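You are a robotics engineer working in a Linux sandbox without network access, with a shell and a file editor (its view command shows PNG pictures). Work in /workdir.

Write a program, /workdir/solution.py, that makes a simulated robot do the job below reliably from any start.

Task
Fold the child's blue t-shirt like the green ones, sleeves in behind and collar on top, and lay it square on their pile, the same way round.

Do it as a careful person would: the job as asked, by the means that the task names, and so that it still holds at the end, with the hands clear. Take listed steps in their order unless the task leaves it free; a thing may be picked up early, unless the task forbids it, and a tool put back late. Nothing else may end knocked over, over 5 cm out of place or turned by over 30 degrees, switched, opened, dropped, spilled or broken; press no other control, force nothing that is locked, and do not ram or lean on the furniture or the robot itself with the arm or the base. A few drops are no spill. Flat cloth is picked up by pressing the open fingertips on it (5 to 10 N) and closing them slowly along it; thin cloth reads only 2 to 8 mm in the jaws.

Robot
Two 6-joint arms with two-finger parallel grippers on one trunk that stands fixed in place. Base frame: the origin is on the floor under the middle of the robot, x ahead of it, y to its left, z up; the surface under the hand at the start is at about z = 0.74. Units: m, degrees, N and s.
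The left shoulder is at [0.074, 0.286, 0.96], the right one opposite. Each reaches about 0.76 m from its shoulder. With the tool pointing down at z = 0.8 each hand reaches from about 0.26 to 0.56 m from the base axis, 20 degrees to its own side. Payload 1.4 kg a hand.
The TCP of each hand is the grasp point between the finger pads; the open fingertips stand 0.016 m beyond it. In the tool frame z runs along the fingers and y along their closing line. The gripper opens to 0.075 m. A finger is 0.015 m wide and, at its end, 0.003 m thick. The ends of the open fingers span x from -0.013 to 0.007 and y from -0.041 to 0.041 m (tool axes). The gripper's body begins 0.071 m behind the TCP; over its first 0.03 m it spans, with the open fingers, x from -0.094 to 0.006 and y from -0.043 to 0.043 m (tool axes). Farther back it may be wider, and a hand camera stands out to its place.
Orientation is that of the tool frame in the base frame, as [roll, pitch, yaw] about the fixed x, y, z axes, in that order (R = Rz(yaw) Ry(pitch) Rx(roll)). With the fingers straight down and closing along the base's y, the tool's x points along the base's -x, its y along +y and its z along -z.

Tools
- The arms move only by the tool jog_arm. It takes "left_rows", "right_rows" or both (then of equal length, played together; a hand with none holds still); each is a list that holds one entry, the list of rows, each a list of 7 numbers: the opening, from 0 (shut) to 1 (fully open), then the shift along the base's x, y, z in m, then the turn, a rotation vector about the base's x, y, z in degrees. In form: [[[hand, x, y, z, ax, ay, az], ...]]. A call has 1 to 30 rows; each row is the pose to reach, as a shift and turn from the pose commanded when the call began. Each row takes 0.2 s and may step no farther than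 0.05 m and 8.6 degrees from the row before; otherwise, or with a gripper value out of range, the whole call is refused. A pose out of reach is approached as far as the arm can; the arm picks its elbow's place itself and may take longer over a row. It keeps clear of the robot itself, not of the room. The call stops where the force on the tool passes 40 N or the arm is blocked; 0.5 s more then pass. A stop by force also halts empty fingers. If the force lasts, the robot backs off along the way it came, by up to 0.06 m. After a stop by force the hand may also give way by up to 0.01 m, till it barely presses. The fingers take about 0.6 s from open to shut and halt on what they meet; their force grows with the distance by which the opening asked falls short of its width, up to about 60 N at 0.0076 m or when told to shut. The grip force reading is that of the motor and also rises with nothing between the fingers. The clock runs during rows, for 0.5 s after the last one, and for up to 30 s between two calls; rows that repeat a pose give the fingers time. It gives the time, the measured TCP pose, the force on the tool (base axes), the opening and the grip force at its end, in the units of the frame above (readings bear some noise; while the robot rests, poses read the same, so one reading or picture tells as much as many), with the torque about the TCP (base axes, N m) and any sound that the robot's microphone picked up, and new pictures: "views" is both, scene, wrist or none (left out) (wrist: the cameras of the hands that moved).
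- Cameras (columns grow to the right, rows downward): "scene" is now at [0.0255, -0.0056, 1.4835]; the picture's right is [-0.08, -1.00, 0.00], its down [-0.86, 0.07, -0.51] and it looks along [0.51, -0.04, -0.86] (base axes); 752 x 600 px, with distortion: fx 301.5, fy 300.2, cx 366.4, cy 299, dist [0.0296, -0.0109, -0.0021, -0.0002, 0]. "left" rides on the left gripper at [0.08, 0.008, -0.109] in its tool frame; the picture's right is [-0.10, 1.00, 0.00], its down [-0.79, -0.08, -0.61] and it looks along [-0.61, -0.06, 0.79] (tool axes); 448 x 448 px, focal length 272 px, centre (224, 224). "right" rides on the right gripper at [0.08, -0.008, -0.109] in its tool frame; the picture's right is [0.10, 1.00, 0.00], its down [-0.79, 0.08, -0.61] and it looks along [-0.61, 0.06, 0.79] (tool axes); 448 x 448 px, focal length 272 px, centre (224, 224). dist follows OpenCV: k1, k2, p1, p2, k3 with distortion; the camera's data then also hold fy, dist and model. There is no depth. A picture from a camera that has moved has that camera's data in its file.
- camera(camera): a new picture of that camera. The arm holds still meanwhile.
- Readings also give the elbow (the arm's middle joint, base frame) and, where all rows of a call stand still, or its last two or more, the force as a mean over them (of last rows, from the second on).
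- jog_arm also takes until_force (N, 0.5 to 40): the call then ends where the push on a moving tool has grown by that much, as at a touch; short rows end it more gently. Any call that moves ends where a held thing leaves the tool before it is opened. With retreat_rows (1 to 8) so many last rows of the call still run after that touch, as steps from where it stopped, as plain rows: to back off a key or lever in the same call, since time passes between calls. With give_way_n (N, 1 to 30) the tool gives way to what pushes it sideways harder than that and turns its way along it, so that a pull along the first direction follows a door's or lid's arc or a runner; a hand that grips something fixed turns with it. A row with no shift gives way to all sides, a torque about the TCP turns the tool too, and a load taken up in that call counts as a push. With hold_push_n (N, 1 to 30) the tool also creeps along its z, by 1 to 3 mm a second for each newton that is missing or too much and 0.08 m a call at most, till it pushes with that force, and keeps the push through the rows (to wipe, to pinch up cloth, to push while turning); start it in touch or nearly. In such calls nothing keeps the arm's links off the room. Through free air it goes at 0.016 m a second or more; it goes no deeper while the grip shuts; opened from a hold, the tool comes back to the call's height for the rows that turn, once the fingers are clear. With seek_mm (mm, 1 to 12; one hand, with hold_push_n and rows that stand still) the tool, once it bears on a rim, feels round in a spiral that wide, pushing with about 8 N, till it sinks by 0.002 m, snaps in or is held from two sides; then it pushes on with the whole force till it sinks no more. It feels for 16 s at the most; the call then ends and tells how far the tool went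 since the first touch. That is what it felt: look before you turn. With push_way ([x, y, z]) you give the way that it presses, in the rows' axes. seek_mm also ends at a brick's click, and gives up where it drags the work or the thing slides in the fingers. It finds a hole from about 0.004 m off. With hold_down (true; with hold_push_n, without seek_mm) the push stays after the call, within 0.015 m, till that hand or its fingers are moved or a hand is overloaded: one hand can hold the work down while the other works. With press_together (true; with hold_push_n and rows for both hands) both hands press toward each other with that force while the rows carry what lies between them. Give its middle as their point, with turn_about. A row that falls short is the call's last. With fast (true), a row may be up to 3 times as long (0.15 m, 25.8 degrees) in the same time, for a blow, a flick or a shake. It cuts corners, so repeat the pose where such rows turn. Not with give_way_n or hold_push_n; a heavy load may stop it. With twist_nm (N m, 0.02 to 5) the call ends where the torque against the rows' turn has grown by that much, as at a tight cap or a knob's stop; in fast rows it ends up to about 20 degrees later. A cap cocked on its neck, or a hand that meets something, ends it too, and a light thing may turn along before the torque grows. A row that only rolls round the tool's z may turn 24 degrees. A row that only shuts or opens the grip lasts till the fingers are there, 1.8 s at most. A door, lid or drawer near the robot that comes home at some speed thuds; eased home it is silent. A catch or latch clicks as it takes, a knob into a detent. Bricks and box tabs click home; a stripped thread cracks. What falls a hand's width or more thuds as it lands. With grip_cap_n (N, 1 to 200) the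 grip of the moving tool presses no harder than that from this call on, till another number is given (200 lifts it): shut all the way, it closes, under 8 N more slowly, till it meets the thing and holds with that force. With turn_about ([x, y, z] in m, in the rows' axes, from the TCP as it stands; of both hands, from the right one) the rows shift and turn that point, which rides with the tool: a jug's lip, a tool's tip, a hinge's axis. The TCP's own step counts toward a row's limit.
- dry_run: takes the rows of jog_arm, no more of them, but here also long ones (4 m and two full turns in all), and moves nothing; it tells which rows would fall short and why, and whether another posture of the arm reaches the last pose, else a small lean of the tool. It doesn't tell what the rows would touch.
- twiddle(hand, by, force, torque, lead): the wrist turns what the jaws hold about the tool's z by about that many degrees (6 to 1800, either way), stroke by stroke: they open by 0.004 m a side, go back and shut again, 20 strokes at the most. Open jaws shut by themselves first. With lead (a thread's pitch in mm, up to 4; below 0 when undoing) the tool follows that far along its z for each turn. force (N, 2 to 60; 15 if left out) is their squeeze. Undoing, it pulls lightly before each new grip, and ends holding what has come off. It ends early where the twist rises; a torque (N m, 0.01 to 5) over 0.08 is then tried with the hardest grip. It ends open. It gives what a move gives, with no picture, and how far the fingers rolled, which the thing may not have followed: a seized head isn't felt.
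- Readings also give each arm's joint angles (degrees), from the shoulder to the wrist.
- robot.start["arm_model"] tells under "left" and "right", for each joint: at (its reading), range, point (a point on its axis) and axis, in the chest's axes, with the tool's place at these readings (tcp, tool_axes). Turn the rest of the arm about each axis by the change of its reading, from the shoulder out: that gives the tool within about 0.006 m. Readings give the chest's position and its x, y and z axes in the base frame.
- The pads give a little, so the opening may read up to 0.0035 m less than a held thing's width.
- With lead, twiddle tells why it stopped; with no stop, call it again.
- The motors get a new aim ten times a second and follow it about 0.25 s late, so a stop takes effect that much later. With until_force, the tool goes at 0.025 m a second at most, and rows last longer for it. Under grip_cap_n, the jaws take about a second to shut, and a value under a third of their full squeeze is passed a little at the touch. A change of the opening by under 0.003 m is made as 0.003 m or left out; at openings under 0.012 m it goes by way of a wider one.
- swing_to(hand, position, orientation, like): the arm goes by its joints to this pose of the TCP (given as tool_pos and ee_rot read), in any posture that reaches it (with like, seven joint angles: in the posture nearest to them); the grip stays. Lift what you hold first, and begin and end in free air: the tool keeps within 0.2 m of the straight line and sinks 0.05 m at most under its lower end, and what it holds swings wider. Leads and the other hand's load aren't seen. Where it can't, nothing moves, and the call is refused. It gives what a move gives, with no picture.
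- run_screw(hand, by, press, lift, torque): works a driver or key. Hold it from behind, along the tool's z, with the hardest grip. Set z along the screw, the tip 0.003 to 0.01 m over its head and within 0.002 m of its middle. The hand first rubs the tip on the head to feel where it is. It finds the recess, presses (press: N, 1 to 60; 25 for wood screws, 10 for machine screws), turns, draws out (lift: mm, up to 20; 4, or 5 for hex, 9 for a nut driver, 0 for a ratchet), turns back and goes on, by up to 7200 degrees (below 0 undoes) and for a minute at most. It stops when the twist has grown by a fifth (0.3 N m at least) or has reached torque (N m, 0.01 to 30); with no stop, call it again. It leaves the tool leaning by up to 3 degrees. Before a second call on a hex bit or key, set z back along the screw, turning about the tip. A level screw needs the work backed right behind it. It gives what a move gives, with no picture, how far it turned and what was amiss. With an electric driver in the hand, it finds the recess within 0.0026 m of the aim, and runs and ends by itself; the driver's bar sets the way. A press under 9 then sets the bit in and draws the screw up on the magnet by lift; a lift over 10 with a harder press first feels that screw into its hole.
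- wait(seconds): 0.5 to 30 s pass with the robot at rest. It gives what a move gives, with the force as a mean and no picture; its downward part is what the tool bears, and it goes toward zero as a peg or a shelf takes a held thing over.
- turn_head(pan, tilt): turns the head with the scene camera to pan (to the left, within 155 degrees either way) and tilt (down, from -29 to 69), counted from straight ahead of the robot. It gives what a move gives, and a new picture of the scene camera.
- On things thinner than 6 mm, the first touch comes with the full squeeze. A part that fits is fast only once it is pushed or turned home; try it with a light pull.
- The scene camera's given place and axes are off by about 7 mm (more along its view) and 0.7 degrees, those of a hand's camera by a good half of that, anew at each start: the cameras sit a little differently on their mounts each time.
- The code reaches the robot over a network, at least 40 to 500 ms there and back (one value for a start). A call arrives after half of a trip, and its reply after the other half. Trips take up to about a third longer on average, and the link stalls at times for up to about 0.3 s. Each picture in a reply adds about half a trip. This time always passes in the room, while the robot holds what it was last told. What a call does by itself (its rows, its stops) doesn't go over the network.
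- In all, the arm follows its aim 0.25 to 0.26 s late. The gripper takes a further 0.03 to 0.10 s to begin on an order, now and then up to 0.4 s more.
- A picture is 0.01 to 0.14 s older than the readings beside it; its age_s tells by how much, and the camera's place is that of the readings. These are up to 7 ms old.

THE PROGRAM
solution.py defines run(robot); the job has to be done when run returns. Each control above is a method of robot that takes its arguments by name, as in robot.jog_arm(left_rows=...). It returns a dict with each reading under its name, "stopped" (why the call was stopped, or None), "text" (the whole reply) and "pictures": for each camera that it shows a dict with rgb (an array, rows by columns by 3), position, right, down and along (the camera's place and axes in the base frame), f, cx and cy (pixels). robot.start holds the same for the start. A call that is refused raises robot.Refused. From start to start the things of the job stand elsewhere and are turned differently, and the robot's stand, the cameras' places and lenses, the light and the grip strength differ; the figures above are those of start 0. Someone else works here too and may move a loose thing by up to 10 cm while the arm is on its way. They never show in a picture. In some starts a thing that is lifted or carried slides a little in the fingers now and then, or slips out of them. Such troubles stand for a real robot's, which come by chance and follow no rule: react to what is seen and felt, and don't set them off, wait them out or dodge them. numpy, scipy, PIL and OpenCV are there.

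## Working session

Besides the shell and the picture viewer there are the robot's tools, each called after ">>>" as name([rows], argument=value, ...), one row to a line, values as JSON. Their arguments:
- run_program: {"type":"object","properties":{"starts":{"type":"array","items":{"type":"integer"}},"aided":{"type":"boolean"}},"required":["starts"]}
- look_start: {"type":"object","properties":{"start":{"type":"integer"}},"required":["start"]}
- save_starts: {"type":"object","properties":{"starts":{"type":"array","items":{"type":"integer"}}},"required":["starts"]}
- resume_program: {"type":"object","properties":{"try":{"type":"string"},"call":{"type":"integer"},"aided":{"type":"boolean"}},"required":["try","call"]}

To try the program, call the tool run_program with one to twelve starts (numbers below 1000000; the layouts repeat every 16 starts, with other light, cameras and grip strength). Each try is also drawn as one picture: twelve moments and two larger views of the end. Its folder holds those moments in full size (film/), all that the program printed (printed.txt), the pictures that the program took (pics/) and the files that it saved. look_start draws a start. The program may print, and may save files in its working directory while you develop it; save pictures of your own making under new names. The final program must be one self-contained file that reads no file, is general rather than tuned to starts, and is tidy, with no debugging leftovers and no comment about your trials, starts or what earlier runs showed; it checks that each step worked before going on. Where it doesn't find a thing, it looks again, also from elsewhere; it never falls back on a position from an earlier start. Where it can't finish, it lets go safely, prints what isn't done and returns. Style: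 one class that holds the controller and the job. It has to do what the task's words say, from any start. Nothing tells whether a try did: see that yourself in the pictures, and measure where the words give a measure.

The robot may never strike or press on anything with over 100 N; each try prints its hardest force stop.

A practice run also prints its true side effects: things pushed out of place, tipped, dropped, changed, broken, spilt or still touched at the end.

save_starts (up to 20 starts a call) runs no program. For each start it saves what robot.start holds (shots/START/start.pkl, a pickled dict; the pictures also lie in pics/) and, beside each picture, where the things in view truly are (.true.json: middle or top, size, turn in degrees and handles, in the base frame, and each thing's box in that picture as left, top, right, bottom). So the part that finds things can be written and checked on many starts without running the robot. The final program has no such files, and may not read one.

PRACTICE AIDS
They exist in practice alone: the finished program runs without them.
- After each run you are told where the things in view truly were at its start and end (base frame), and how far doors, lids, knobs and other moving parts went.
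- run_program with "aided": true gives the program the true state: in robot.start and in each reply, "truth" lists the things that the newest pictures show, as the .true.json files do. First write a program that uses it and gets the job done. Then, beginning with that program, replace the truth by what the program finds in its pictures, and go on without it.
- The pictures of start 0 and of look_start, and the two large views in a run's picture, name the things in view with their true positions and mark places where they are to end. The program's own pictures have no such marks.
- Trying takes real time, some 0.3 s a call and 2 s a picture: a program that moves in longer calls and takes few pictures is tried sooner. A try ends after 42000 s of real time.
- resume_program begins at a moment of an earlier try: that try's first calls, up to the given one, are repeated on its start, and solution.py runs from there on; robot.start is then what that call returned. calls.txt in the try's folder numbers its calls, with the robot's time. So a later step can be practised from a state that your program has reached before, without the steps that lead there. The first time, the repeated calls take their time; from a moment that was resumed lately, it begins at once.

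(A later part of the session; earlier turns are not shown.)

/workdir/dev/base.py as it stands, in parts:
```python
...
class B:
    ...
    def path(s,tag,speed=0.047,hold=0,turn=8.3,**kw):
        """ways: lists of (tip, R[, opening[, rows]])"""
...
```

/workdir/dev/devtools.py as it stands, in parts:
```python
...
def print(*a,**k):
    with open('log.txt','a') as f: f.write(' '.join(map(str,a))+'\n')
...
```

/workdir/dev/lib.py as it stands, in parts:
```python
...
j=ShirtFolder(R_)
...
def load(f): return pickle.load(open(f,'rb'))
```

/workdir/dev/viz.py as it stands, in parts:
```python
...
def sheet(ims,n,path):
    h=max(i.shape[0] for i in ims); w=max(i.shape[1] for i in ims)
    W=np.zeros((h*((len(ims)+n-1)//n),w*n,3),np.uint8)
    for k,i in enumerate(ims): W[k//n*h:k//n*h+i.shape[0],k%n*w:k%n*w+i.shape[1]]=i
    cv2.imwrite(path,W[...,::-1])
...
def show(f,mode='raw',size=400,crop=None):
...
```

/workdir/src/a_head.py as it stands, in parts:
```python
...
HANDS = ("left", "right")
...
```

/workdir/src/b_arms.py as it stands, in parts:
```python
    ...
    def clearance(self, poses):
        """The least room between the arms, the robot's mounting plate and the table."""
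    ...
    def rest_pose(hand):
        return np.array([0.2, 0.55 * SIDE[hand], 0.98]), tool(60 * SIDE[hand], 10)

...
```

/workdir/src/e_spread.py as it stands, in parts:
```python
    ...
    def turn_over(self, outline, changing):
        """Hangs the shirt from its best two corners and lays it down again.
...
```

View /workdir/tmp/r.png

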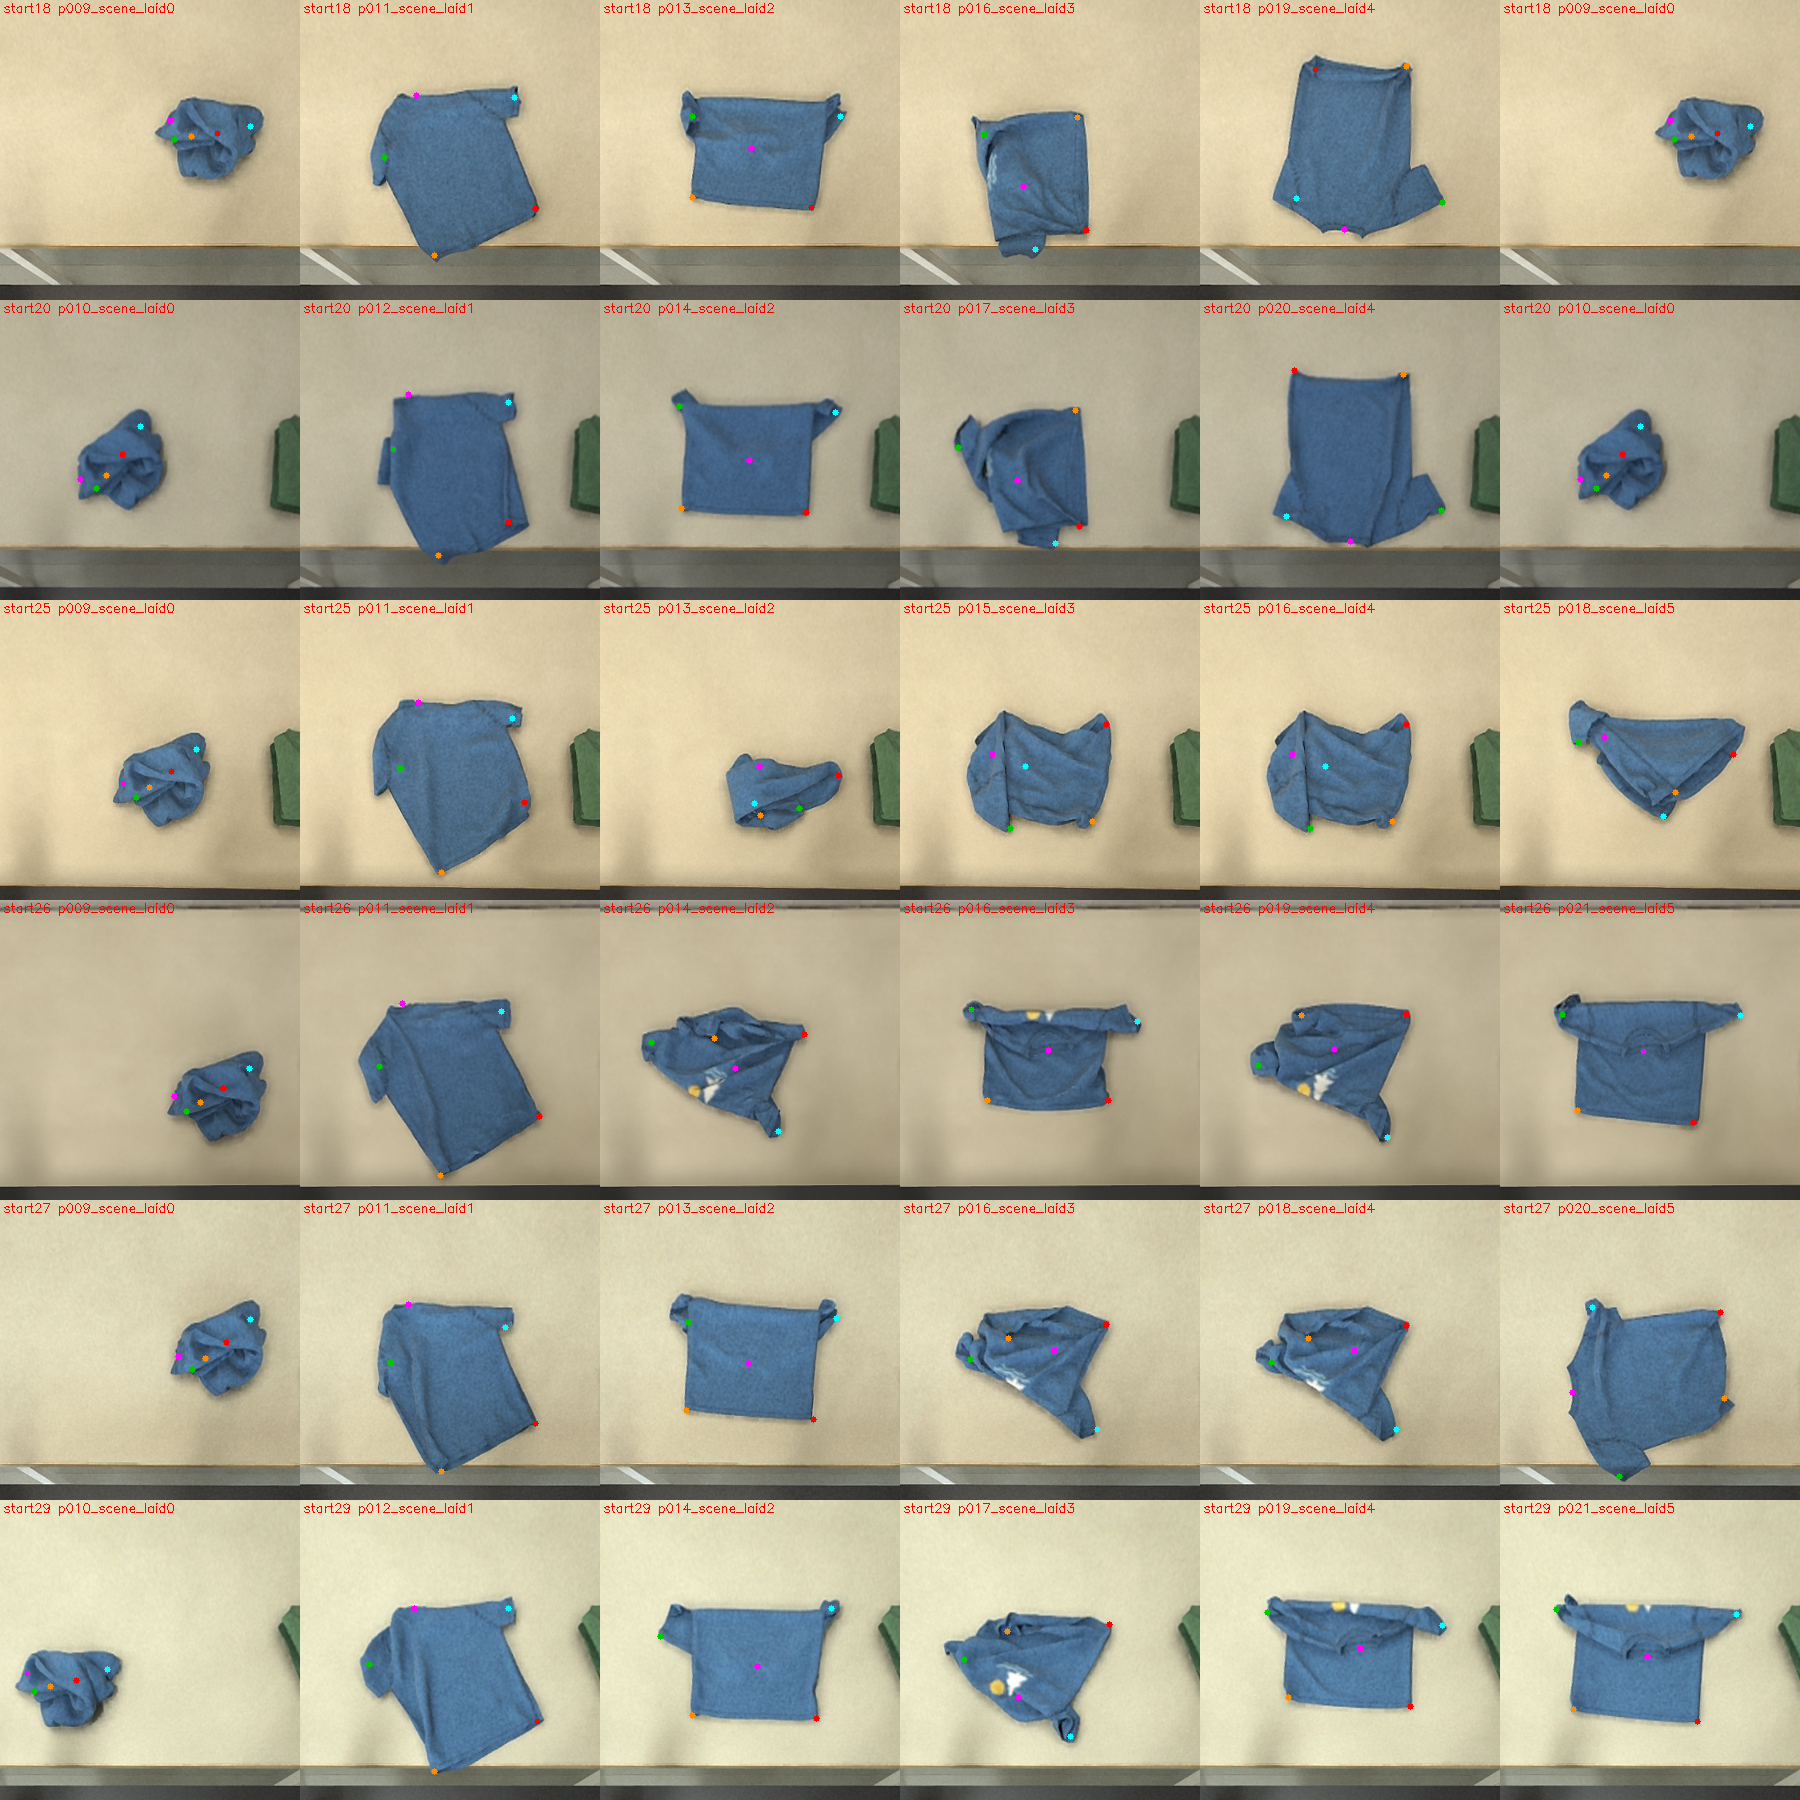

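```bash
cd /workdir && cat dev/e15.py dev/f6.py dev/g0.py dev/g1.py dev/g2.py dev/g3.py
```

```text
def run(robot):
    b=restore(robot)
    P={'left':np.array([0.408,0.236]),'right':np.array([0.402,-0.118])}
    pinchN(b,{h:(P[h],ori(0,0)) for h in BASE},opening=0.5,push=6)
    for h in BASE: b.pic(h,'pinched')
    if min(b.width(h) for h in BASE)<0.0008: return
    yc=0.068; d=0.37
    def go(tag,d,z,x=0.40): b.path(tag,**{h:[(np.array([x,yc+SIDE[h]*d/2,z]),ori(0,0))] for h in BASE},speed=0.025)
    go('up',d,0.758); b.pic('scene','up')
    d=0.40
    while d<0.5:
        d+=0.02; go('wider',d,0.758); m=b.tip('left')[1]-b.tip('right')[1]; print('   gap',round(d,3),round(m,3)); b.pic('scene','wide')
        if d-m>0.008: break
    go('down',m,0.748)
    w=b.release('left','right',opening=0.4); b.path('release',**{h:w[h]+[b.parkpose(h)] for h in w}); b.resync()
    b.pic('scene','laid')
class J(ShirtFolder):
    @staticmethod
    def arc(p,q,top,z0,z1,n):
        for k in range(1,n+1):
            a=np.pi*k/n; f=(1-np.cos(a))/2; yield f,at(p+(q-p)*f,z0+(z1-z0)*f+top*np.sin(a))
    def edgefold(j,h,p,q,hd,top,end,sweep):
        V=unit(hd); pose=next(g for k in range(12) if (g:=j.grip_pose(h,p-V*0.004*k,hd)))
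        q=q+pose[0][:2]-p
        if not j.pinch({h:pose}): print('NO GRIP')
        w={h:[(t,j.leant(h,t,tool(hd),4)) for f,t in j.arc(pose[0][:2],q,top,TABLE+0.01,end,6)]}
        j.move(w,0.035); j.let_go({h:(q-p)/norm(q-p)*sweep})
    def sides(j):
        cam=snap(j,'flat'); O=j.outline(cam); n,V,U,L=frame(O); hd=bearing(V); print(n,V,L)
        half=0.083
        for h in HANDS:
            sd=SIDE[h]; O=j.outline(cam); Q=np.c_[(O-n)@U*sd,(O-n)@V]; W=lambda u,v:n+U*sd*u+V*v
            F=Q[Q[:,1]<0.22]; S=F[np.argmax(F@[1,-0.35])]; print('sleeve',S)
            j.edgefold(h,W(S[0]-0.008,S[1]+0.005),W(2*half-(S[0]-0.02)+0.012,S[1]+0.005),hd,0.075,0.758,0.035)
            cam=snap(j,'sleeve'); O=j.outline(cam); Q=np.c_[(O-n)@U*sd,(O-n)@V]
            F=Q[Q[:,1]>L-0.08]; su,sv=F[np.argmax(F@[1,0.6])]; print('hem',su,sv)
            j.edgefold(h,W(su-0.005,sv-0.012),W(2*half-(0.145-0.018)+0.012,L-0.015),hd,0.03,0.754,0.03)
            cam=snap(j,'side')
    def half(j):
        cam=snap(j,'strip'); O=j.outline(cam,0.748); m,hd,L,w=j.rectangle(O); V=unit(hd); U=unit(hd+90); n=m+V*((O-m)@V).min(); print(n,hd,L,w)
        P={}; ways={}
        for h in HANDS:
            sd=SIDE[h]; d=(V+U*sd)/2**.5; c=O[np.argmax(O@d)]; P[h]=next(g for k in range(12) if (g:=j.grip_pose(h,c-d*0.012-V*0.004*k,hd-45*sd))); print(h,c,P[h][0])
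        if not j.pinch(P,0.5): print('NO GRIP')
        gap=abs((P['left'][0]-P['right'][0])[:2]@U)+0.004
        for h in HANDS:
            sd=SIDE[h]; p=P[h][0][:2]; q=n+V*0.065+U*sd*gap/2; h0=bearing(P[h][1][:2,2])
            ways[h]=[(t,j.leant(h,t,tool(h0+(hd-95*sd-h0)*min(1,f*1.3),28))) for f,t in j.arc(p,q,0.12,TABLE+0.012,0.765,8)]
        j.move(ways,0.04)
        for h in HANDS: snap(j,'down',h)
        j.let_go({h:-V*0.02 for h in HANDS},0.25)
        snap(j,'packet')
    def shove(j,h,c,a,d):
        U=unit(a+90); e=U*np.sign(U@d); p=c-e*0.0945
        R=lambda t:j.leant(h,t,tool(bearing(e)+180,-20))
        t0=at(p-e*0.035,0.75); t1=at(p,0.75); t2=at(p+d,0.75); t3=at(p+d-e*0.03,0.755)
        j.move({h:j.way_to(h,t0,R(t0),1.0)+[(t0,R(t0))]})
        j.move({h:[(t1,R(t1)),(t2,R(t2)),(t2,R(t2)),(t3,R(t3))]},0.02); j.rest(h)
    def transfer(j,fast=False):
        cam=snap(j,'pushed'); pl=j.find_pile(cam); a=pl.heading; A=unit(a); c=pl.centre+A*0.008; print(pl)
        O=j.outline(cam,0.755); m,hd,l,w=j.rectangle(O); hd=wrap(hd,90); V=unit(hd); U=unit(hd+90); print(m,hd,j.extent(O,hd))
        P={}
        for h in HANDS:
            sd=SIDE[h]; k=O[np.argmax(O@(V+U*sd))]; t=at(k-U*sd*0.018-V*0.008,TABLE)
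            P[h]=(t,j.leant(h,t,tool(hd-90*sd,28),4,hd-90*sd))
        if not j.pinch(P,0.7): print('NO GRIP')
        gap=norm(P['left'][0]-P['right'][0])+0.004; m=(P['left'][0]+P['right'][0])[:2]/2
        def way(pts): return {h:[(t,j.leant(h,t,tool(b-90*SIDE[h],28))) for p,z,b in pts for t in [at(p+unit(b+90)*SIDE[h]*gap/2,z)]] for h in HANDS}
        near=c-A*0.1145; T=0.782
        j.move(way([(m-V*0.01,0.78,hd),(m-V*0.07,0.90,hd),(m-V*0.10,1.02,hd),(near+A*0.25,T+0.24,a)]),0.04); snap(j,'hang')
        j.move(way([(near+A*0.25,T+0.20,a),(near+A*0.22,T+0.16,a),(near+A*0.14,T+0.09,a),(near+A*0.07,T+0.045,a),(near+A*0.025,T+0.02,a)]),0.03)
        for h in HANDS: snap(j,'down',h)
        j.let_go({h:-A*0.02 for h in HANDS},0.45)
        snap(j,'laid'); print(j.robot.blue)
def frame(O):
    F=O[O[:,0]>O[:,0].max()-0.2]
    l=F[np.argmax(F@[1,1])]; r=F[np.argmax(F@[1,-1])]; N=O[O[:,0]<O[:,0].min()+0.012]; n=(N[np.argmax(N[:,1])]+N[np.argmin(N[:,1])])/2
    o=(l+r)/2; L=norm(o-n); V=(o-n)/L
    return n,V,np.array([-V[1],V[0]]),L
def arc(p,q,top,z0,z1,n):
    for k in range(1,n+1):
        a=np.pi*k/n; f=(1-np.cos(a))/2; yield f,at(p+(q-p)*f,z0+(z1-z0)*f+top*np.sin(a))
def slide_pile(j,h,pl,goals,depth=0.012,up=0):
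    """press on top, go through goals [(centre,heading)]"""
    own=j.azimuth(h,pl.centre); off=np.mean([j.azimuth(h,c)-a for c,a in [(pl.centre,pl.heading)]+goals])
    pose=lambda c,a,z:(at(c,z),j.leant(h,at(c,z),tool(a+off),4,a+off))
    t,R=pose(pl.centre,pl.heading,PILE_TOP+up)
    j.move({h:j.way_to(h,t,R,1.0)+[(t+UP*0.003,R),(t-UP*(depth+up),R,None,2)]})
    j.move({h:[pose(c,a,PILE_TOP-depth) for c,a in goals]},0.02)
    j.rest(h)
def slide_on(j,cam,pl,hd):
    a=pl.heading; A=unit(a); c=pl.centre+A*0.008
    O=j.outline(cam,0.755); V=unit(hd); U=unit(hd+90); P={}
    for h in HANDS:
        sd=SIDE[h]; k=O[np.argmax(O@(-V+U*sd))]; t=at(k-U*sd*0.018+V*0.008,TABLE)
        P[h]=(t,j.leant(h,t,tool(hd-90*sd,28),4,hd-90*sd))
    print('clear',j.clearance(P))
    if not j.pinch(P,0.7,4): print('NO GRIP')
    gap=norm(P['left'][0]-P['right'][0])+0.002; m=(P['left'][0]+P['right'][0])[:2]/2
    def way(pts): return {h:[(t,j.leant(h,t,tool(b-90*SIDE[h],28))) for p,z,b in pts for t in [at(p+unit(b+90)*SIDE[h]*gap/2,z)]] for h in HANDS}
    near=c-A*0.1145; T=PILE_TOP
    w=way([(m,0.77,hd),(m-V*0.015,0.82,hd),(near+A*0.15,T+0.07,a)]); check(j,w); j.move(w,0.03); snap(j,'mid')
    w=way([(near+A*0.07,T+0.06,a),(near+A*0.015,T+0.035,a),(near+A*0.012,T+0.012,a)]); check(j,w); j.move(w,0.025)
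    for h in HANDS: snap(j,'down',h)
    j.let_go({h:U*SIDE[h]*0.02-A*0.005 for h in HANDS},0.45)
def arc(p,q,top,z0,z1,n):
    for k in range(1,n+1):
        a=np.pi*k/n; f=(1-np.cos(a))/2; yield f,at(p+(q-p)*f,z0+(z1-z0)*f+top*np.sin(a))
def run(robot):
    j=begin(robot,ShirtFolder)
    cam=snap(j,'strip'); O=j.outline(cam,0.748); m,hd,L,w=j.rectangle(O); V=unit(hd); U=unit(hd+90); n=m+V*((O-m)@V).min(); print(n,hd,L,w)
    P={}
    for h in HANDS:
        sd=SIDE[h]; c=O[np.argmax(O@(-0.45*V+U*sd))]; t=at(c-U*sd*0.010+V*0.006,TABLE); P[h]=(t,j.leant(h,t,tool(hd-125*sd,25),4,hd-125*sd)); print(h,c,t,j.joints(h,*P[h])[0],(t[:2]-n)@V)
    print('clear',j.clearance(P))
    if not j.pinch(P,0.55,4): print('NO GRIP')
    for h in HANDS: snap(j,'pinched',h)
    gap=abs((P['left'][0]-P['right'][0])[:2]@U)+0.004; ways={}
    for h in HANDS:
        sd=SIDE[h]; p=P[h][0][:2]; W=lambda v,z:at(n+V*v+U*sd*gap/2,TABLE+z)
        pts=[(W(0.03,0.04),110),(W(0.03,0.10),95),(W(0.10,0.16),90),(W(0.2,0.17),90),(W(0.30,0.12),85),(W(0.365,0.06),80),(W(0.38,0.035),80)]
        ways[h]=[(t,j.leant(h,t,tool(hd-a*sd,28))) for t,a in pts]
    check(j,ways)
    j.move({h:ways[h][:4] for h in HANDS},0.04); snap(j,'mid')
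    j.move({h:ways[h][4:] for h in HANDS},0.035)
    for h in HANDS: snap(j,'down',h)
    j.let_go({h:V*0.02+U*SIDE[h]*0.015 for h in HANDS},0.3)
    snap(j,'packet'); print(j.robot.blue)
def arc(p,q,top,z0,z1,n):
    for k in range(1,n+1):
        a=np.pi*k/n; f=(1-np.cos(a))/2; yield f,at(p+(q-p)*f,z0+(z1-z0)*f+top*np.sin(a))
def slide_pile(j,h,pl,goals,depth=0.012):
    """press on top, go through goals [(centre,heading)]"""
    own=j.azimuth(h,pl.centre); off=np.mean([j.azimuth(h,c)-a for c,a in [(pl.centre,pl.heading)]+goals])
    pose=lambda c,a,z:(at(c,z),j.leant(h,at(c,z),tool(a+off),4,a+off))
    t,R=pose(pl.centre,pl.heading,PILE_TOP)
    j.move({h:j.way_to(h,t,R,1.0)+[(t+UP*0.003,R),(t-UP*depth,R,None,2)]})
    j.move({h:[pose(c,a,PILE_TOP-depth) for c,a in goals]},0.02)
    j.rest(h)
def slide_on(j,cam,pl,hd):
    a=pl.heading; A=unit(a); c=pl.centre+A*0.008
    O=j.outline(cam,0.755); V=unit(hd); U=unit(hd+90); P={}
    for h in HANDS:
        sd=SIDE[h]; k=O[np.argmax(O@(-V+U*sd))]; t=at(k-U*sd*0.018+V*0.008,TABLE)
        P[h]=(t,j.leant(h,t,tool(hd-90*sd,28),4,hd-90*sd))
    print('clear',j.clearance(P))
    if not j.pinch(P,0.7,4): print('NO GRIP')
    gap=norm(P['left'][0]-P['right'][0])+0.002; m=(P['left'][0]+P['right'][0])[:2]/2
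    def way(pts): return {h:[(t,j.leant(h,t,tool(b-90*SIDE[h],28))) for p,z,b in pts for t in [at(p+unit(b+90)*SIDE[h]*gap/2,z)]] for h in HANDS}
    near=c-A*0.1145; T=PILE_TOP
    w=way([(m,0.77,hd),(m-V*0.015,0.82,hd),(near+A*0.15,T+0.07,a)]); check(j,w); j.move(w,0.03); snap(j,'mid')
    w=way([(near+A*0.07,T+0.06,a),(near+A*0.015,T+0.035,a),(near+A*0.012,T+0.012,a)]); check(j,w); j.move(w,0.025)
    for h in HANDS: snap(j,'down',h)
    j.let_go({h:U*SIDE[h]*0.02-A*0.005 for h in HANDS},0.45)
def run(robot):
    j=begin(robot,ShirtFolder)
    cam=snap(j,'packet'); pl=j.find_pile(cam); pl=pl._replace(centre=pl.centre+unit(pl.heading)*0.008); O=j.outline(cam,0.752); hd=-9; m,l,w=j.extent(O,hd); V=unit(hd); print(pl)
    goal=m-V*(l/2+0.1145+0.03); print(goal)
    slide_pile(j,'right',pl,[(np.array([goal[0]-0.01,-0.25]),hd),(goal,hd)])
    cam=snap(j,'pushed'); p2=j.find_pile(cam); print(p2)
    if norm(p2.centre-goal)>0.05: return
    slide_on(j,cam,p2,hd)
    snap(j,'laid'); print(j.robot.blue)
def arc(p,q,top,z0,z1,n):
    for k in range(1,n+1):
        a=np.pi*k/n; f=(1-np.cos(a))/2; yield f,at(p+(q-p)*f,z0+(z1-z0)*f+top*np.sin(a))
def slide_pile(j,h,pl,goals,depth=0.012,up=0):
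    """press on top, go through goals [(centre,heading)]"""
    own=j.azimuth(h,pl.centre); off=np.mean([j.azimuth(h,c)-a for c,a in [(pl.centre,pl.heading)]+goals])
    pose=lambda c,a,z:(at(c,z),j.leant(h,at(c,z),tool(a+off),4,a+off))
    t,R=pose(pl.centre,pl.heading,PILE_TOP+up)
    j.move({h:j.way_to(h,t,R,1.0)+[(t+UP*0.003,R),(t-UP*(depth+up),R,None,2)]})
    j.move({h:[pose(c,a,PILE_TOP-depth) for c,a in goals]},0.02)
    j.rest(h)
def slide_on(j,cam,pl,hd):
    a=pl.heading; A=unit(a); c=pl.centre+A*0.008
    O=j.outline(cam,0.755); V=unit(hd); U=unit(hd+90); P={}
    for h in HANDS:
        sd=SIDE[h]; k=O[np.argmax(O@(-V+U*sd))]; t=at(k-U*sd*0.018+V*0.008,TABLE)
        P[h]=(t,j.leant(h,t,tool(hd-90*sd,28),4,hd-90*sd))
    print('clear',j.clearance(P))
    if not j.pinch(P,0.7,4): print('NO GRIP')
    gap=norm(P['left'][0]-P['right'][0])+0.002; m=(P['left'][0]+P['right'][0])[:2]/2
    def way(pts): return {h:[(t,j.leant(h,t,tool(b-90*SIDE[h],28))) for p,z,b in pts for t in [at(p+unit(b+90)*SIDE[h]*gap/2,z)]] for h in HANDS}
    near=c-A*0.1145; T=PILE_TOP
    w=way([(m,0.77,hd),(m-V*0.015,0.82,hd),(near+A*0.15,T+0.07,a)]); check(j,w); j.move(w,0.03); snap(j,'mid')
    w=way([(near+A*0.07,T+0.06,a),(near+A*0.015,T+0.035,a),(near+A*0.012,T+0.012,a)]); check(j,w); j.move(w,0.025)
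    for h in HANDS: snap(j,'down',h)
    j.let_go({h:U*SIDE[h]*0.02-A*0.005 for h in HANDS},0.45)
def run(robot):
    j=begin(robot,ShirtFolder)
    pl=Pile(np.array([0.345,0.056]),-5,0.229,0.189)
    slide_pile(j,'right',pl,[(np.array([0.41,-0.15]),0),(np.array([0.477,-0.355]),3.5)],0.008,0.02)
    snap(j,'back'); print(j.robot.blue)
```

```bash
cd /workdir && python - <<'E'
import sys,glob; sys.path.insert(0,'dev'); import viz
fs=sorted(glob.glob('runs/033_start18/p*turn_over.pkl')+glob.glob('runs/033_start20/p*turn_over.pkl'))
ims=[viz.show(f,'raw',450,(176,100,400)) for f in fs]+[viz.show(f,'top',450) for f in ['runs/033_start18/p019_scene_laid4.pkl','runs/033_start20/p020_scene_laid4.pkl']]
viz.sheet(ims,3,'tmp/r.png')
E
cat dev/lib.py dev/chk2.py dev/chk3.py dev/mock.py; grep -n "dry_run" -r dev/*.py | head
```

```text
import sys,glob,pickle,numpy as np,cv2
sys.path.insert(0,'/workdir/dev'); import viz
exec(''.join(open(f).read() for f in sorted(glob.glob('/workdir/src/[a-y]_*.py'))))
np.set_printoptions(precision=3,suppress=True,linewidth=160)
class R_: start=pickle.load(open('/workdir/shots/0/start.pkl','rb'))
j=ShirtFolder(R_)
import __main__; __main__.Pile=Pile
def load(f): return pickle.load(open(f,'rb'))
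import sys,pickle,glob; sys.path.insert(0,'/workdir/dev'); import mock,numpy as np
from scipy.spatial.transform import Rotation as Rot
pic=pickle.load(open(sys.argv[1],'rb')); m=mock.load(); r=mock.Robot(int(sys.argv[2]),lambda s,c:pic)
if hasattr(m,'STATE'):
    d=pickle.loads(bytes.fromhex(m.STATE)); e=d['camera_error']
    Q=Rot.from_rotvec(-e[3:]).as_matrix(); pic=dict(pic,position=pic['position']-e[:3],**{k:Q@pic[k] for k in('right','down','along')})
    for h in ('left','right'):
        p,R=d['aim'][h]; r.st[h+'_tool_pos']=list(p-R@m.FINGERTIP-d['tip_offset'][h]); r.st[h+'_ee_rot']=list(Rot.from_matrix(R).as_euler('xyz',degrees=True))
    r.start=r.st
m.run(r); print(''.join(l for l in open('log.txt') if '|' not in l and 'truth' not in l),'ok',r.st['t'])
import sys,pickle,glob; sys.path.insert(0,'/workdir/dev'); import mock,numpy as np
pic=pickle.load(open(sys.argv[1],'rb')); m=mock.load(); r=mock.Robot(int(sys.argv[2]),lambda s,c:pic)
m.ShirtFolder.has_moved=lambda s,c:False
m.ShirtFolder.tighten=lambda s,*a:0.28
if len(sys.argv)>3: m.ShirtFolder.shows_print=lambda s,c:True
mv=m.ShirtFolder.move
def move(s,ways,step=0.047):
    rows=s.rows(ways,step); c=min(s.clearance(r) for r in rows)
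    if c<0: print('CLEARANCE',sys._getframe(1).f_code.co_name,round(c,3),[(h,v[0].round(2)) for h,v in min(rows,key=s.clearance).items()])
    return mv(s,ways,step)
m.ShirtFolder.move=move
m.run(r); print(''.join(l[:150].rstrip()+'\n' for l in open('log.txt') if '|' not in l and 'truth' not in l),'ok',r.st['t'])
"""Kinematic stand-in for the robot: checks rows and reach, replays saved pictures."""
import sys,os,pickle,glob,importlib.util,numpy as np
from scipy.spatial.transform import Rotation as Rot
sys.path.insert(0,'/workdir/dev'); import base
class Robot:
    class Refused(Exception): pass
    def __init__(s,start,pics):
        s.start=pickle.load(open(f'/workdir/shots/{start}/start.pkl','rb')); s.st=dict(s.start); s.pics=pics; s.k=0; s.calls=0
    def jog_arm(s,fast=False,**kw):
        s.st=dict(s.st,text='t: 0',stopped=None); s.calls+=1
        assert len({len(kw[k][0]) for k in kw if k.endswith('rows') and k!='retreat_rows'})==1
        for h in('left','right'):
            if h+'_rows' not in kw: continue
            rows=np.array(kw[h+'_rows'][0]); assert 1<=len(rows)<=30 and np.isfinite(rows).all(); m=3 if fast else 1
            p=np.array(s.st[h+'_tool_pos']); R=Rot.from_euler('xyz',s.st[h+'_ee_rot'],degrees=True); q=np.zeros(7); worst=(9,)
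            for r in rows:
                assert 0<=r[0]<=1 and np.linalg.norm(r[1:4]-q[1:4])<=0.05*m and (Rot.from_rotvec(r[4:],degrees=True)*Rot.from_rotvec(q[4:],degrees=True).inv()).magnitude()<=np.radians(8.6*m),r
                q=r; RR=(Rot.from_rotvec(r[4:],degrees=True)*R); t=p+r[1:4]+RR.as_matrix()@base.TIP
                worst=min(worst,(base.slack(h,t,RR.as_matrix()),tuple(t.round(3).tolist()),tuple(base.joints(h,t,RR.as_matrix())[0].round().tolist())))
            if worst[0]<-1: print('call',s.calls,h,'OUT OF REACH',worst)
            s.st[h+'_tool_pos']=list(p+q[1:4]); s.st[h+'_ee_rot']=list(RR.as_euler('xyz',degrees=True)); s.st[h+'_gripper_width']=max(q[0]*0.075,0.004)
        s.st['t']+=0.2*len(rows)+0.7
        return s.st
    def turn_head(s,**k): return dict(s.st,**s.camera('scene'))
    def wait(s,seconds): return s.st
    def camera(s,camera):
        c=s.pics(s,camera)
        return {'stopped':None,'text':'t: 0','truth':c.get('truth',[]),'pictures':{camera:c}}
def load():
    os.makedirs('/workdir/tmp/mock',exist_ok=True); os.chdir('/workdir/tmp/mock')
    for f in glob.glob('*'): os.remove(f)
    sp=importlib.util.spec_from_file_location('sol','/workdir/solution.py'); m=importlib.util.module_from_spec(sp); sp.loader.exec_module(m); return m
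dev/e6.py:15:        r=robot.dry_run(**{h+'_rows':row(h,*P[h],0.6) for h in BASE}); out.append(('two',g,P,r['text']))
dev/e6.py:19:        r=robot.dry_run(right_rows=row('right',*P,0.6)); out.append(('body',g,P,r['text']))
```

View /workdir/tmp/r.png

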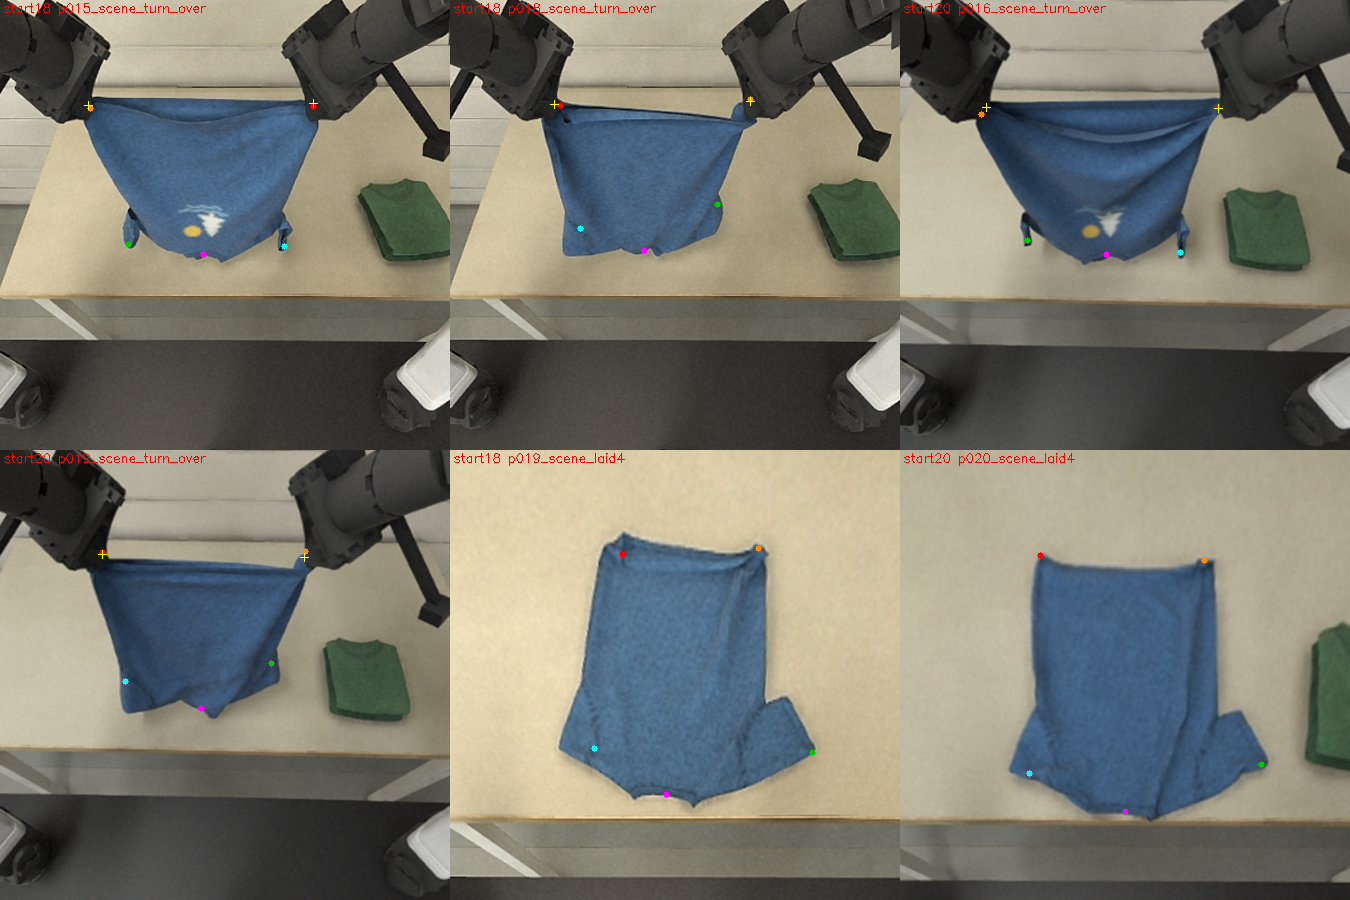

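```bash
cd /workdir && ls runs | tr '\n' ' '; for r in 021 022 030 031 032; do ls runs/${r}_*/p*.pkl | xargs -n1 basename | tr '\n' ' '; echo; done; python - <<'E'
import sys,glob; sys.path.insert(0,'dev'); import viz
g=lambda p:sorted(glob.glob(p))
fs=g('runs/019*/p*scene*.pkl')[-1:]+g('runs/021*/p*scene*.pkl')[-1:]+g('runs/022*/p*scene*.pkl')+g('runs/030*/p*scene*.pkl')[-1:]+g('runs/031*/p*scene*.pkl')[1:]+g('runs/032*/p*scene*.pkl')
print(fs)
viz.sheet([viz.show(f,'top',400) for f in fs][:12],4,'tmp/r.png')
E
cat dev/e6.py | head -30; ls runs/006*
```

```text
002_start1 003_start9 004_start1 004_start12 004_start13 004_start2 004_start3 004_start5 005_start0 005_start10 005_start13 005_start14 005_start3 005_start9 006_start0 006_start13 006_start14 006_start6 006_start7 006_start9 007_start0 007_start10 007_start11 007_start12 007_start14 007_start2 007_start3 007_start4 007_start6 007_start7 007_start8 007_start9 008_start0 008_start9 009_start7 010_start7 011_start7 012_start7 013_start7 014_start7 015_start7 016_start7 017_start7 018_start7 019_start7 020_start7 021_start7 022_start7 023_start7 024_start7 025_start7 026_start7 027_start7 028_start7 029_start7 030_start7 031_start7 032_start7 033_start16 033_start18 033_start19 033_start20 033_start22 033_start23 033_start24 033_start25 033_start26 033_start27 033_start28 033_start29 p01_scene_flat.pkl p02_scene_sleeve.pkl p03_scene_side.pkl p04_scene_sleeve.pkl 
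p01_scene_flat.pkl p02_scene_sleeve.pkl p03_scene_side.pkl p04_scene_sleeve.pkl p05_scene_side.pkl 
p01_scene_strip.pkl p02_left_pinched.pkl p03_right_pinched.pkl p04_scene_mid.pkl p05_left_down.pkl p06_right_down.pkl p07_scene_packet.pkl 
p01_scene_packet.pkl p02_scene_pushed.pkl p03_scene_mid.pkl p04_left_down.pkl p05_right_down.pkl p06_scene_laid.pkl 
p01_scene_back.pkl 
['runs/019_start7/p06_scene_laid.pkl', 'runs/021_start7/p04_scene_sleeve.pkl', 'runs/022_start7/p01_scene_flat.pkl', 'runs/022_start7/p02_scene_sleeve.pkl', 'runs/022_start7/p03_scene_side.pkl', 'runs/022_start7/p04_scene_sleeve.pkl', 'runs/022_start7/p05_scene_side.pkl', 'runs/030_start7/p07_scene_packet.pkl', 'runs/031_start7/p02_scene_pushed.pkl', 'runs/031_start7/p03_scene_mid.pkl', 'runs/031_start7/p06_scene_laid.pkl', 'runs/032_start7/p01_scene_back.pkl']
def run(robot):
    b=B(robot); rng=np.random.default_rng(int(robot.start['left_joint angles'][0]*10)%1000+1000)
    b.path('park',**{h:[(np.array([0.36,0.3*SIDE[h],0.9]),ori(0,0))] for h in BASE})
    def row(h,t,R,o): 
        p0,R0=b.cmd[h]; return [[[o,*map(float,(t-R@TIP)-(p0-R0@TIP)),*map(float,Rot.from_matrix(R@R0.T).as_rotvec(degrees=True))]]]
    def sample(h,lo,hi):
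        while 1:
            t=rng.uniform(lo,hi); R=ori(az(h,t)+rng.uniform(-70,70),rng.uniform(0,42 if t[2]<0.85 else 70))
            if slack(h,t,R)>5: return t,R
    out=[]
    while len(out)<110:
        z=rng.choice([0.75,0.75,0.8,0.95,1.15]); P={h:sample(h,[0.3,-0.2,z],[0.66,0.2,z+0.01]) for h in BASE}
        A={h:balls(h,*P[h]) for h in BASE}; g=gap(A['left'],A['right'])
        if not -0.03<g<0.05 or min(bodygap(a) for a in A.values())<0.04 or P['left'][0][1]-P['right'][0][1]<-0.05: continue
        r=robot.dry_run(**{h+'_rows':row(h,*P[h],0.6) for h in BASE}); out.append(('two',g,P,r['text']))
    while len(out)<170:
        P=sample('right',[0.15,-0.5,0.75],[0.35,0.15,1.0]); g=bodygap(balls('right',*P))
        if not -0.03<g<0.06: continue
        r=robot.dry_run(right_rows=row('right',*P,0.6)); out.append(('body',g,P,r['text']))
    pickle.dump(out,open('probe.pkl','wb')); print(r)
runs/006_start0:
calls.txt
film
film.png
log.txt
p01_scene_heap.pkl
p02_scene_cal.pkl
p03_scene_cal.pkl
p04_scene_cal.pkl
p05_scene_cal.pkl
p06_scene_cal.pkl
p07_left_shut.pkl
p08_right_shut.pkl
pics
printed.txt
solution.py

runs/006_start13:
calls.txt
film
film.png
log.txt
p01_scene_heap.pkl
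p02_scene_cal.pkl
p03_scene_cal.pkl
p04_scene_cal.pkl
p05_scene_cal.pkl
p06_scene_cal.pkl
p07_left_shut.pkl
p08_right_shut.pkl
pics
printed.txt
solution.py

runs/006_start14:
calls.txt
film
film.png
log.txt
p01_scene_heap.pkl
p02_scene_cal.pkl
p03_scene_cal.pkl
p04_scene_cal.pkl
p05_scene_cal.pkl
p06_scene_cal.pkl
p07_left_shut.pkl
p08_right_shut.pkl
pics
printed.txt
solution.py

runs/006_start6:
calls.txt
film
film.png
log.txt
p01_scene_heap.pkl
p02_scene_cal.pkl
p03_scene_cal.pkl
p04_scene_cal.pkl
p05_scene_cal.pkl
p06_scene_cal.pkl
p07_left_shut.pkl
p08_right_shut.pkl
pics
printed.txt
solution.py

runs/006_start7:
calls.txt
film
film.png
log.txt
p01_scene_heap.pkl
p02_scene_cal.pkl
p03_scene_cal.pkl
p04_scene_cal.pkl
p05_scene_cal.pkl
p06_scene_cal.pkl
p07_left_shut.pkl
p08_right_shut.pkl
pics
printed.txt
solution.py

runs/006_start9:
calls.txt
film
film.png
log.txt
p01_scene_heap.pkl
p02_scene_cal.pkl
p03_scene_cal.pkl
p04_scene_cal.pkl
p05_scene_cal.pkl
p06_scene_cal.pkl
p07_left_shut.pkl
p08_right_shut.pkl
pics
printed.txt
solution.py
```

View /workdir/tmp/r.png

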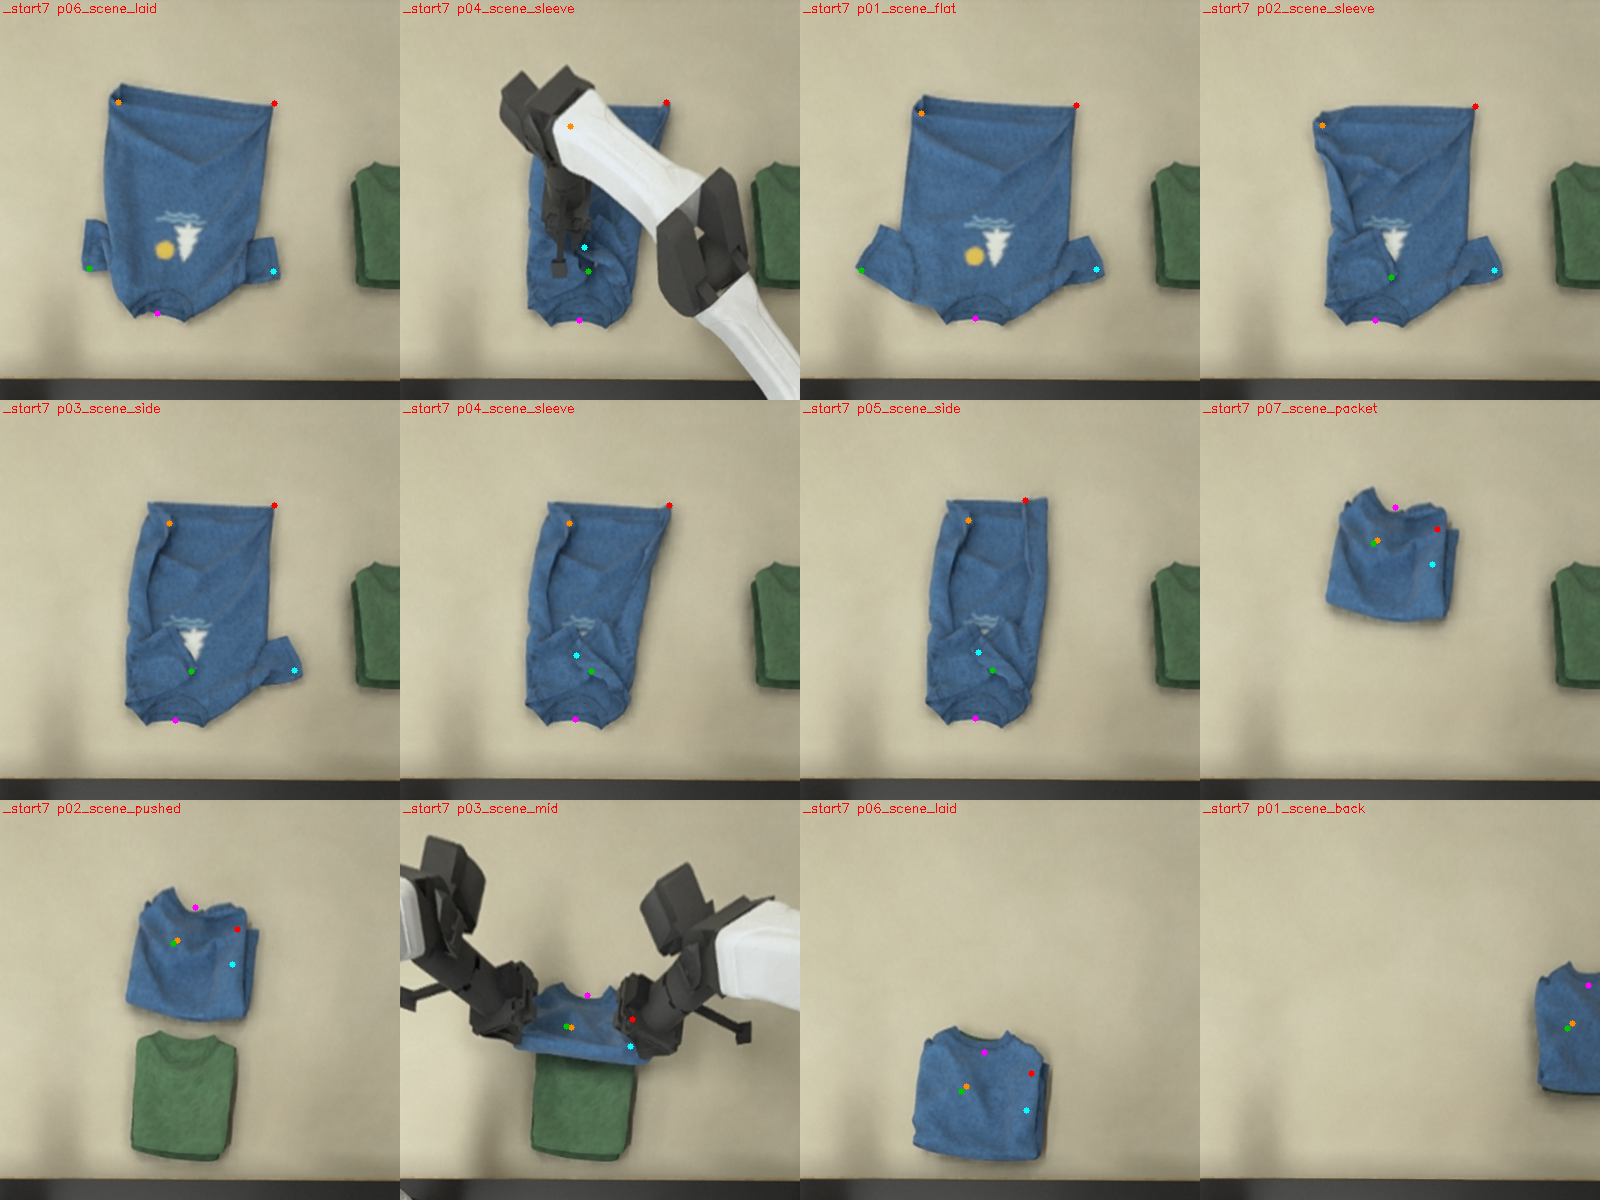

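```bash
cd /workdir && ls runs/*/probe.pkl; python - <<'E'
exec(open('dev/lib.py').read())
import collections,re
D=[]
for f in glob.glob('runs/*/probe.pkl'): D+=load(f)
print(len(D))
for t,n in collections.Counter(re.sub(r'[\d.]+','#',d[3]) for d in D).most_common(12): print(n,repr(t[:420]))
j.aim={h:j.rest_pose(h) for h in HANDS}
for kind in('two','body'):
    S=[(j.clearance(d[2] if kind=='two' else {'right':d[2]}),'meet' in d[3]) for d in D if d[0]==kind]
    S=np.array(S)
    for lo in np.arange(-0.04,0.06,0.01):
        m=(S[:,0]>=lo)&(S[:,0]<lo+0.01); print(kind,round(lo,2),m.sum(),S[m,1].sum())
E
grep -h "dry" runs/00[78]*/log.txt | head -3; tail -2 runs/008_start0/log.txt | cut -c1-600
```

```text
runs/008_start0/probe.pkl
runs/008_start9/probe.pkl
340
267 'every row is in reach'
26 'left hand would fall short: row # (row #: the arm would meet the other arm; short by # m and # degrees; another posture of the arm reaches the last pose)\nright hand would fall short: row # (row #: the arm would meet the other arm; short by # m and # degrees; another posture of the arm reaches the last pose)'
16 "right hand would fall short: row # (row #: the arm would meet the robot's body; short by # m and # degrees; no clear posture reaches the last pose from here)"
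10 "right hand would fall short: row # (row #: the arm would meet the robot's body; short by # m and # degrees; no clear posture reaches the last pose from here; it does with the tool turned by [-#, #, #] degrees about the base axes)"
6 "right hand would fall short: row # (row #: the arm would meet the robot's body; short by # m and # degrees; no clear posture reaches the last pose from here; it does with the tool turned by [-#, #, -#] degrees about the base axes)"
6 "right hand would fall short: row # (row #: the arm would meet the robot's body; short by # m and # degrees; no clear posture reaches the last pose from here; it does with the tool turned by [#, #, #] degrees about the base axes)"
5 'left hand would fall short: row # (row #: the arm would meet the other arm; short by # m and # degrees; another posture of the arm reaches the last pose)'
3 'right hand would fall short: row # (row #: the arm would meet the other arm; short by # m and # degrees; another posture of the arm reaches the last pose)'
1 "right hand would fall short: row # (row #: the arm would meet the robot's body; short by # m and # degrees; no clear posture reaches the last pose from here; it does with the tool turned by [#, #, -#] degrees about the base axes)"
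two -0.04 26 13.0
two -0.03 25 4.0
two -0.02 30 4.0
two -0.01 23 0.0
two 0.0 35 1.0
two 0.01 29 0.0
two 0.02 32 0.0
two 0.03 1 0.0
two 0.04 0 0.0
two 0.05 0 0.0
body -0.04 0 0.0
body -0.03 15 10.0
body -0.02 12 8.0
body -0.01 13 7.0
body 0.0 14 4.0
body 0.01 13 2.0
body 0.02 9 4.0
body 0.03 10 0.0
body 0.04 9 1.0
body 0.05 15 0.0
park t=1.8 wall=1 | l [0.359 0.3   0.9  ] e[-1  0  0] F[-3  0 -2] w74.9 | r [ 0.359 -0.299  0.9  ] e[-1  1  0] F[-3  1  0] w74.9
{'stopped': None, 'text': 'every row is in reach', 'every row is in reach': '', 'truth': [{'name': 'blue t-shirt', 'centre': [0.461, -0.023, 0.766], 'corners': [[0.391, -0.095, 0.771], [0.552, -0.123, 0.747], [0.505, 0.083, 0.748], [0.353, 0.023, 0.745]], 'top_z': 0.813, 'own_corners': [[0.478, -0.031, 0.741], [0.449, 0.029, 0.741], [0.431, 0.067, 0.745], [0.52, -0.102, 0.741]], 'lies_open': 0.24, 'neck': [0.471, 0.092, 0.741]}, {'name': 'folded green t-shirt', 'centre': [0.497, -0.509, 0.771], 'size': [0.189, 0.229, 0.021], 'yaw': -76.0, 'tilt': 0, 'foot_top_z': [0.761, 0.782]}, {'name': 'fol
```

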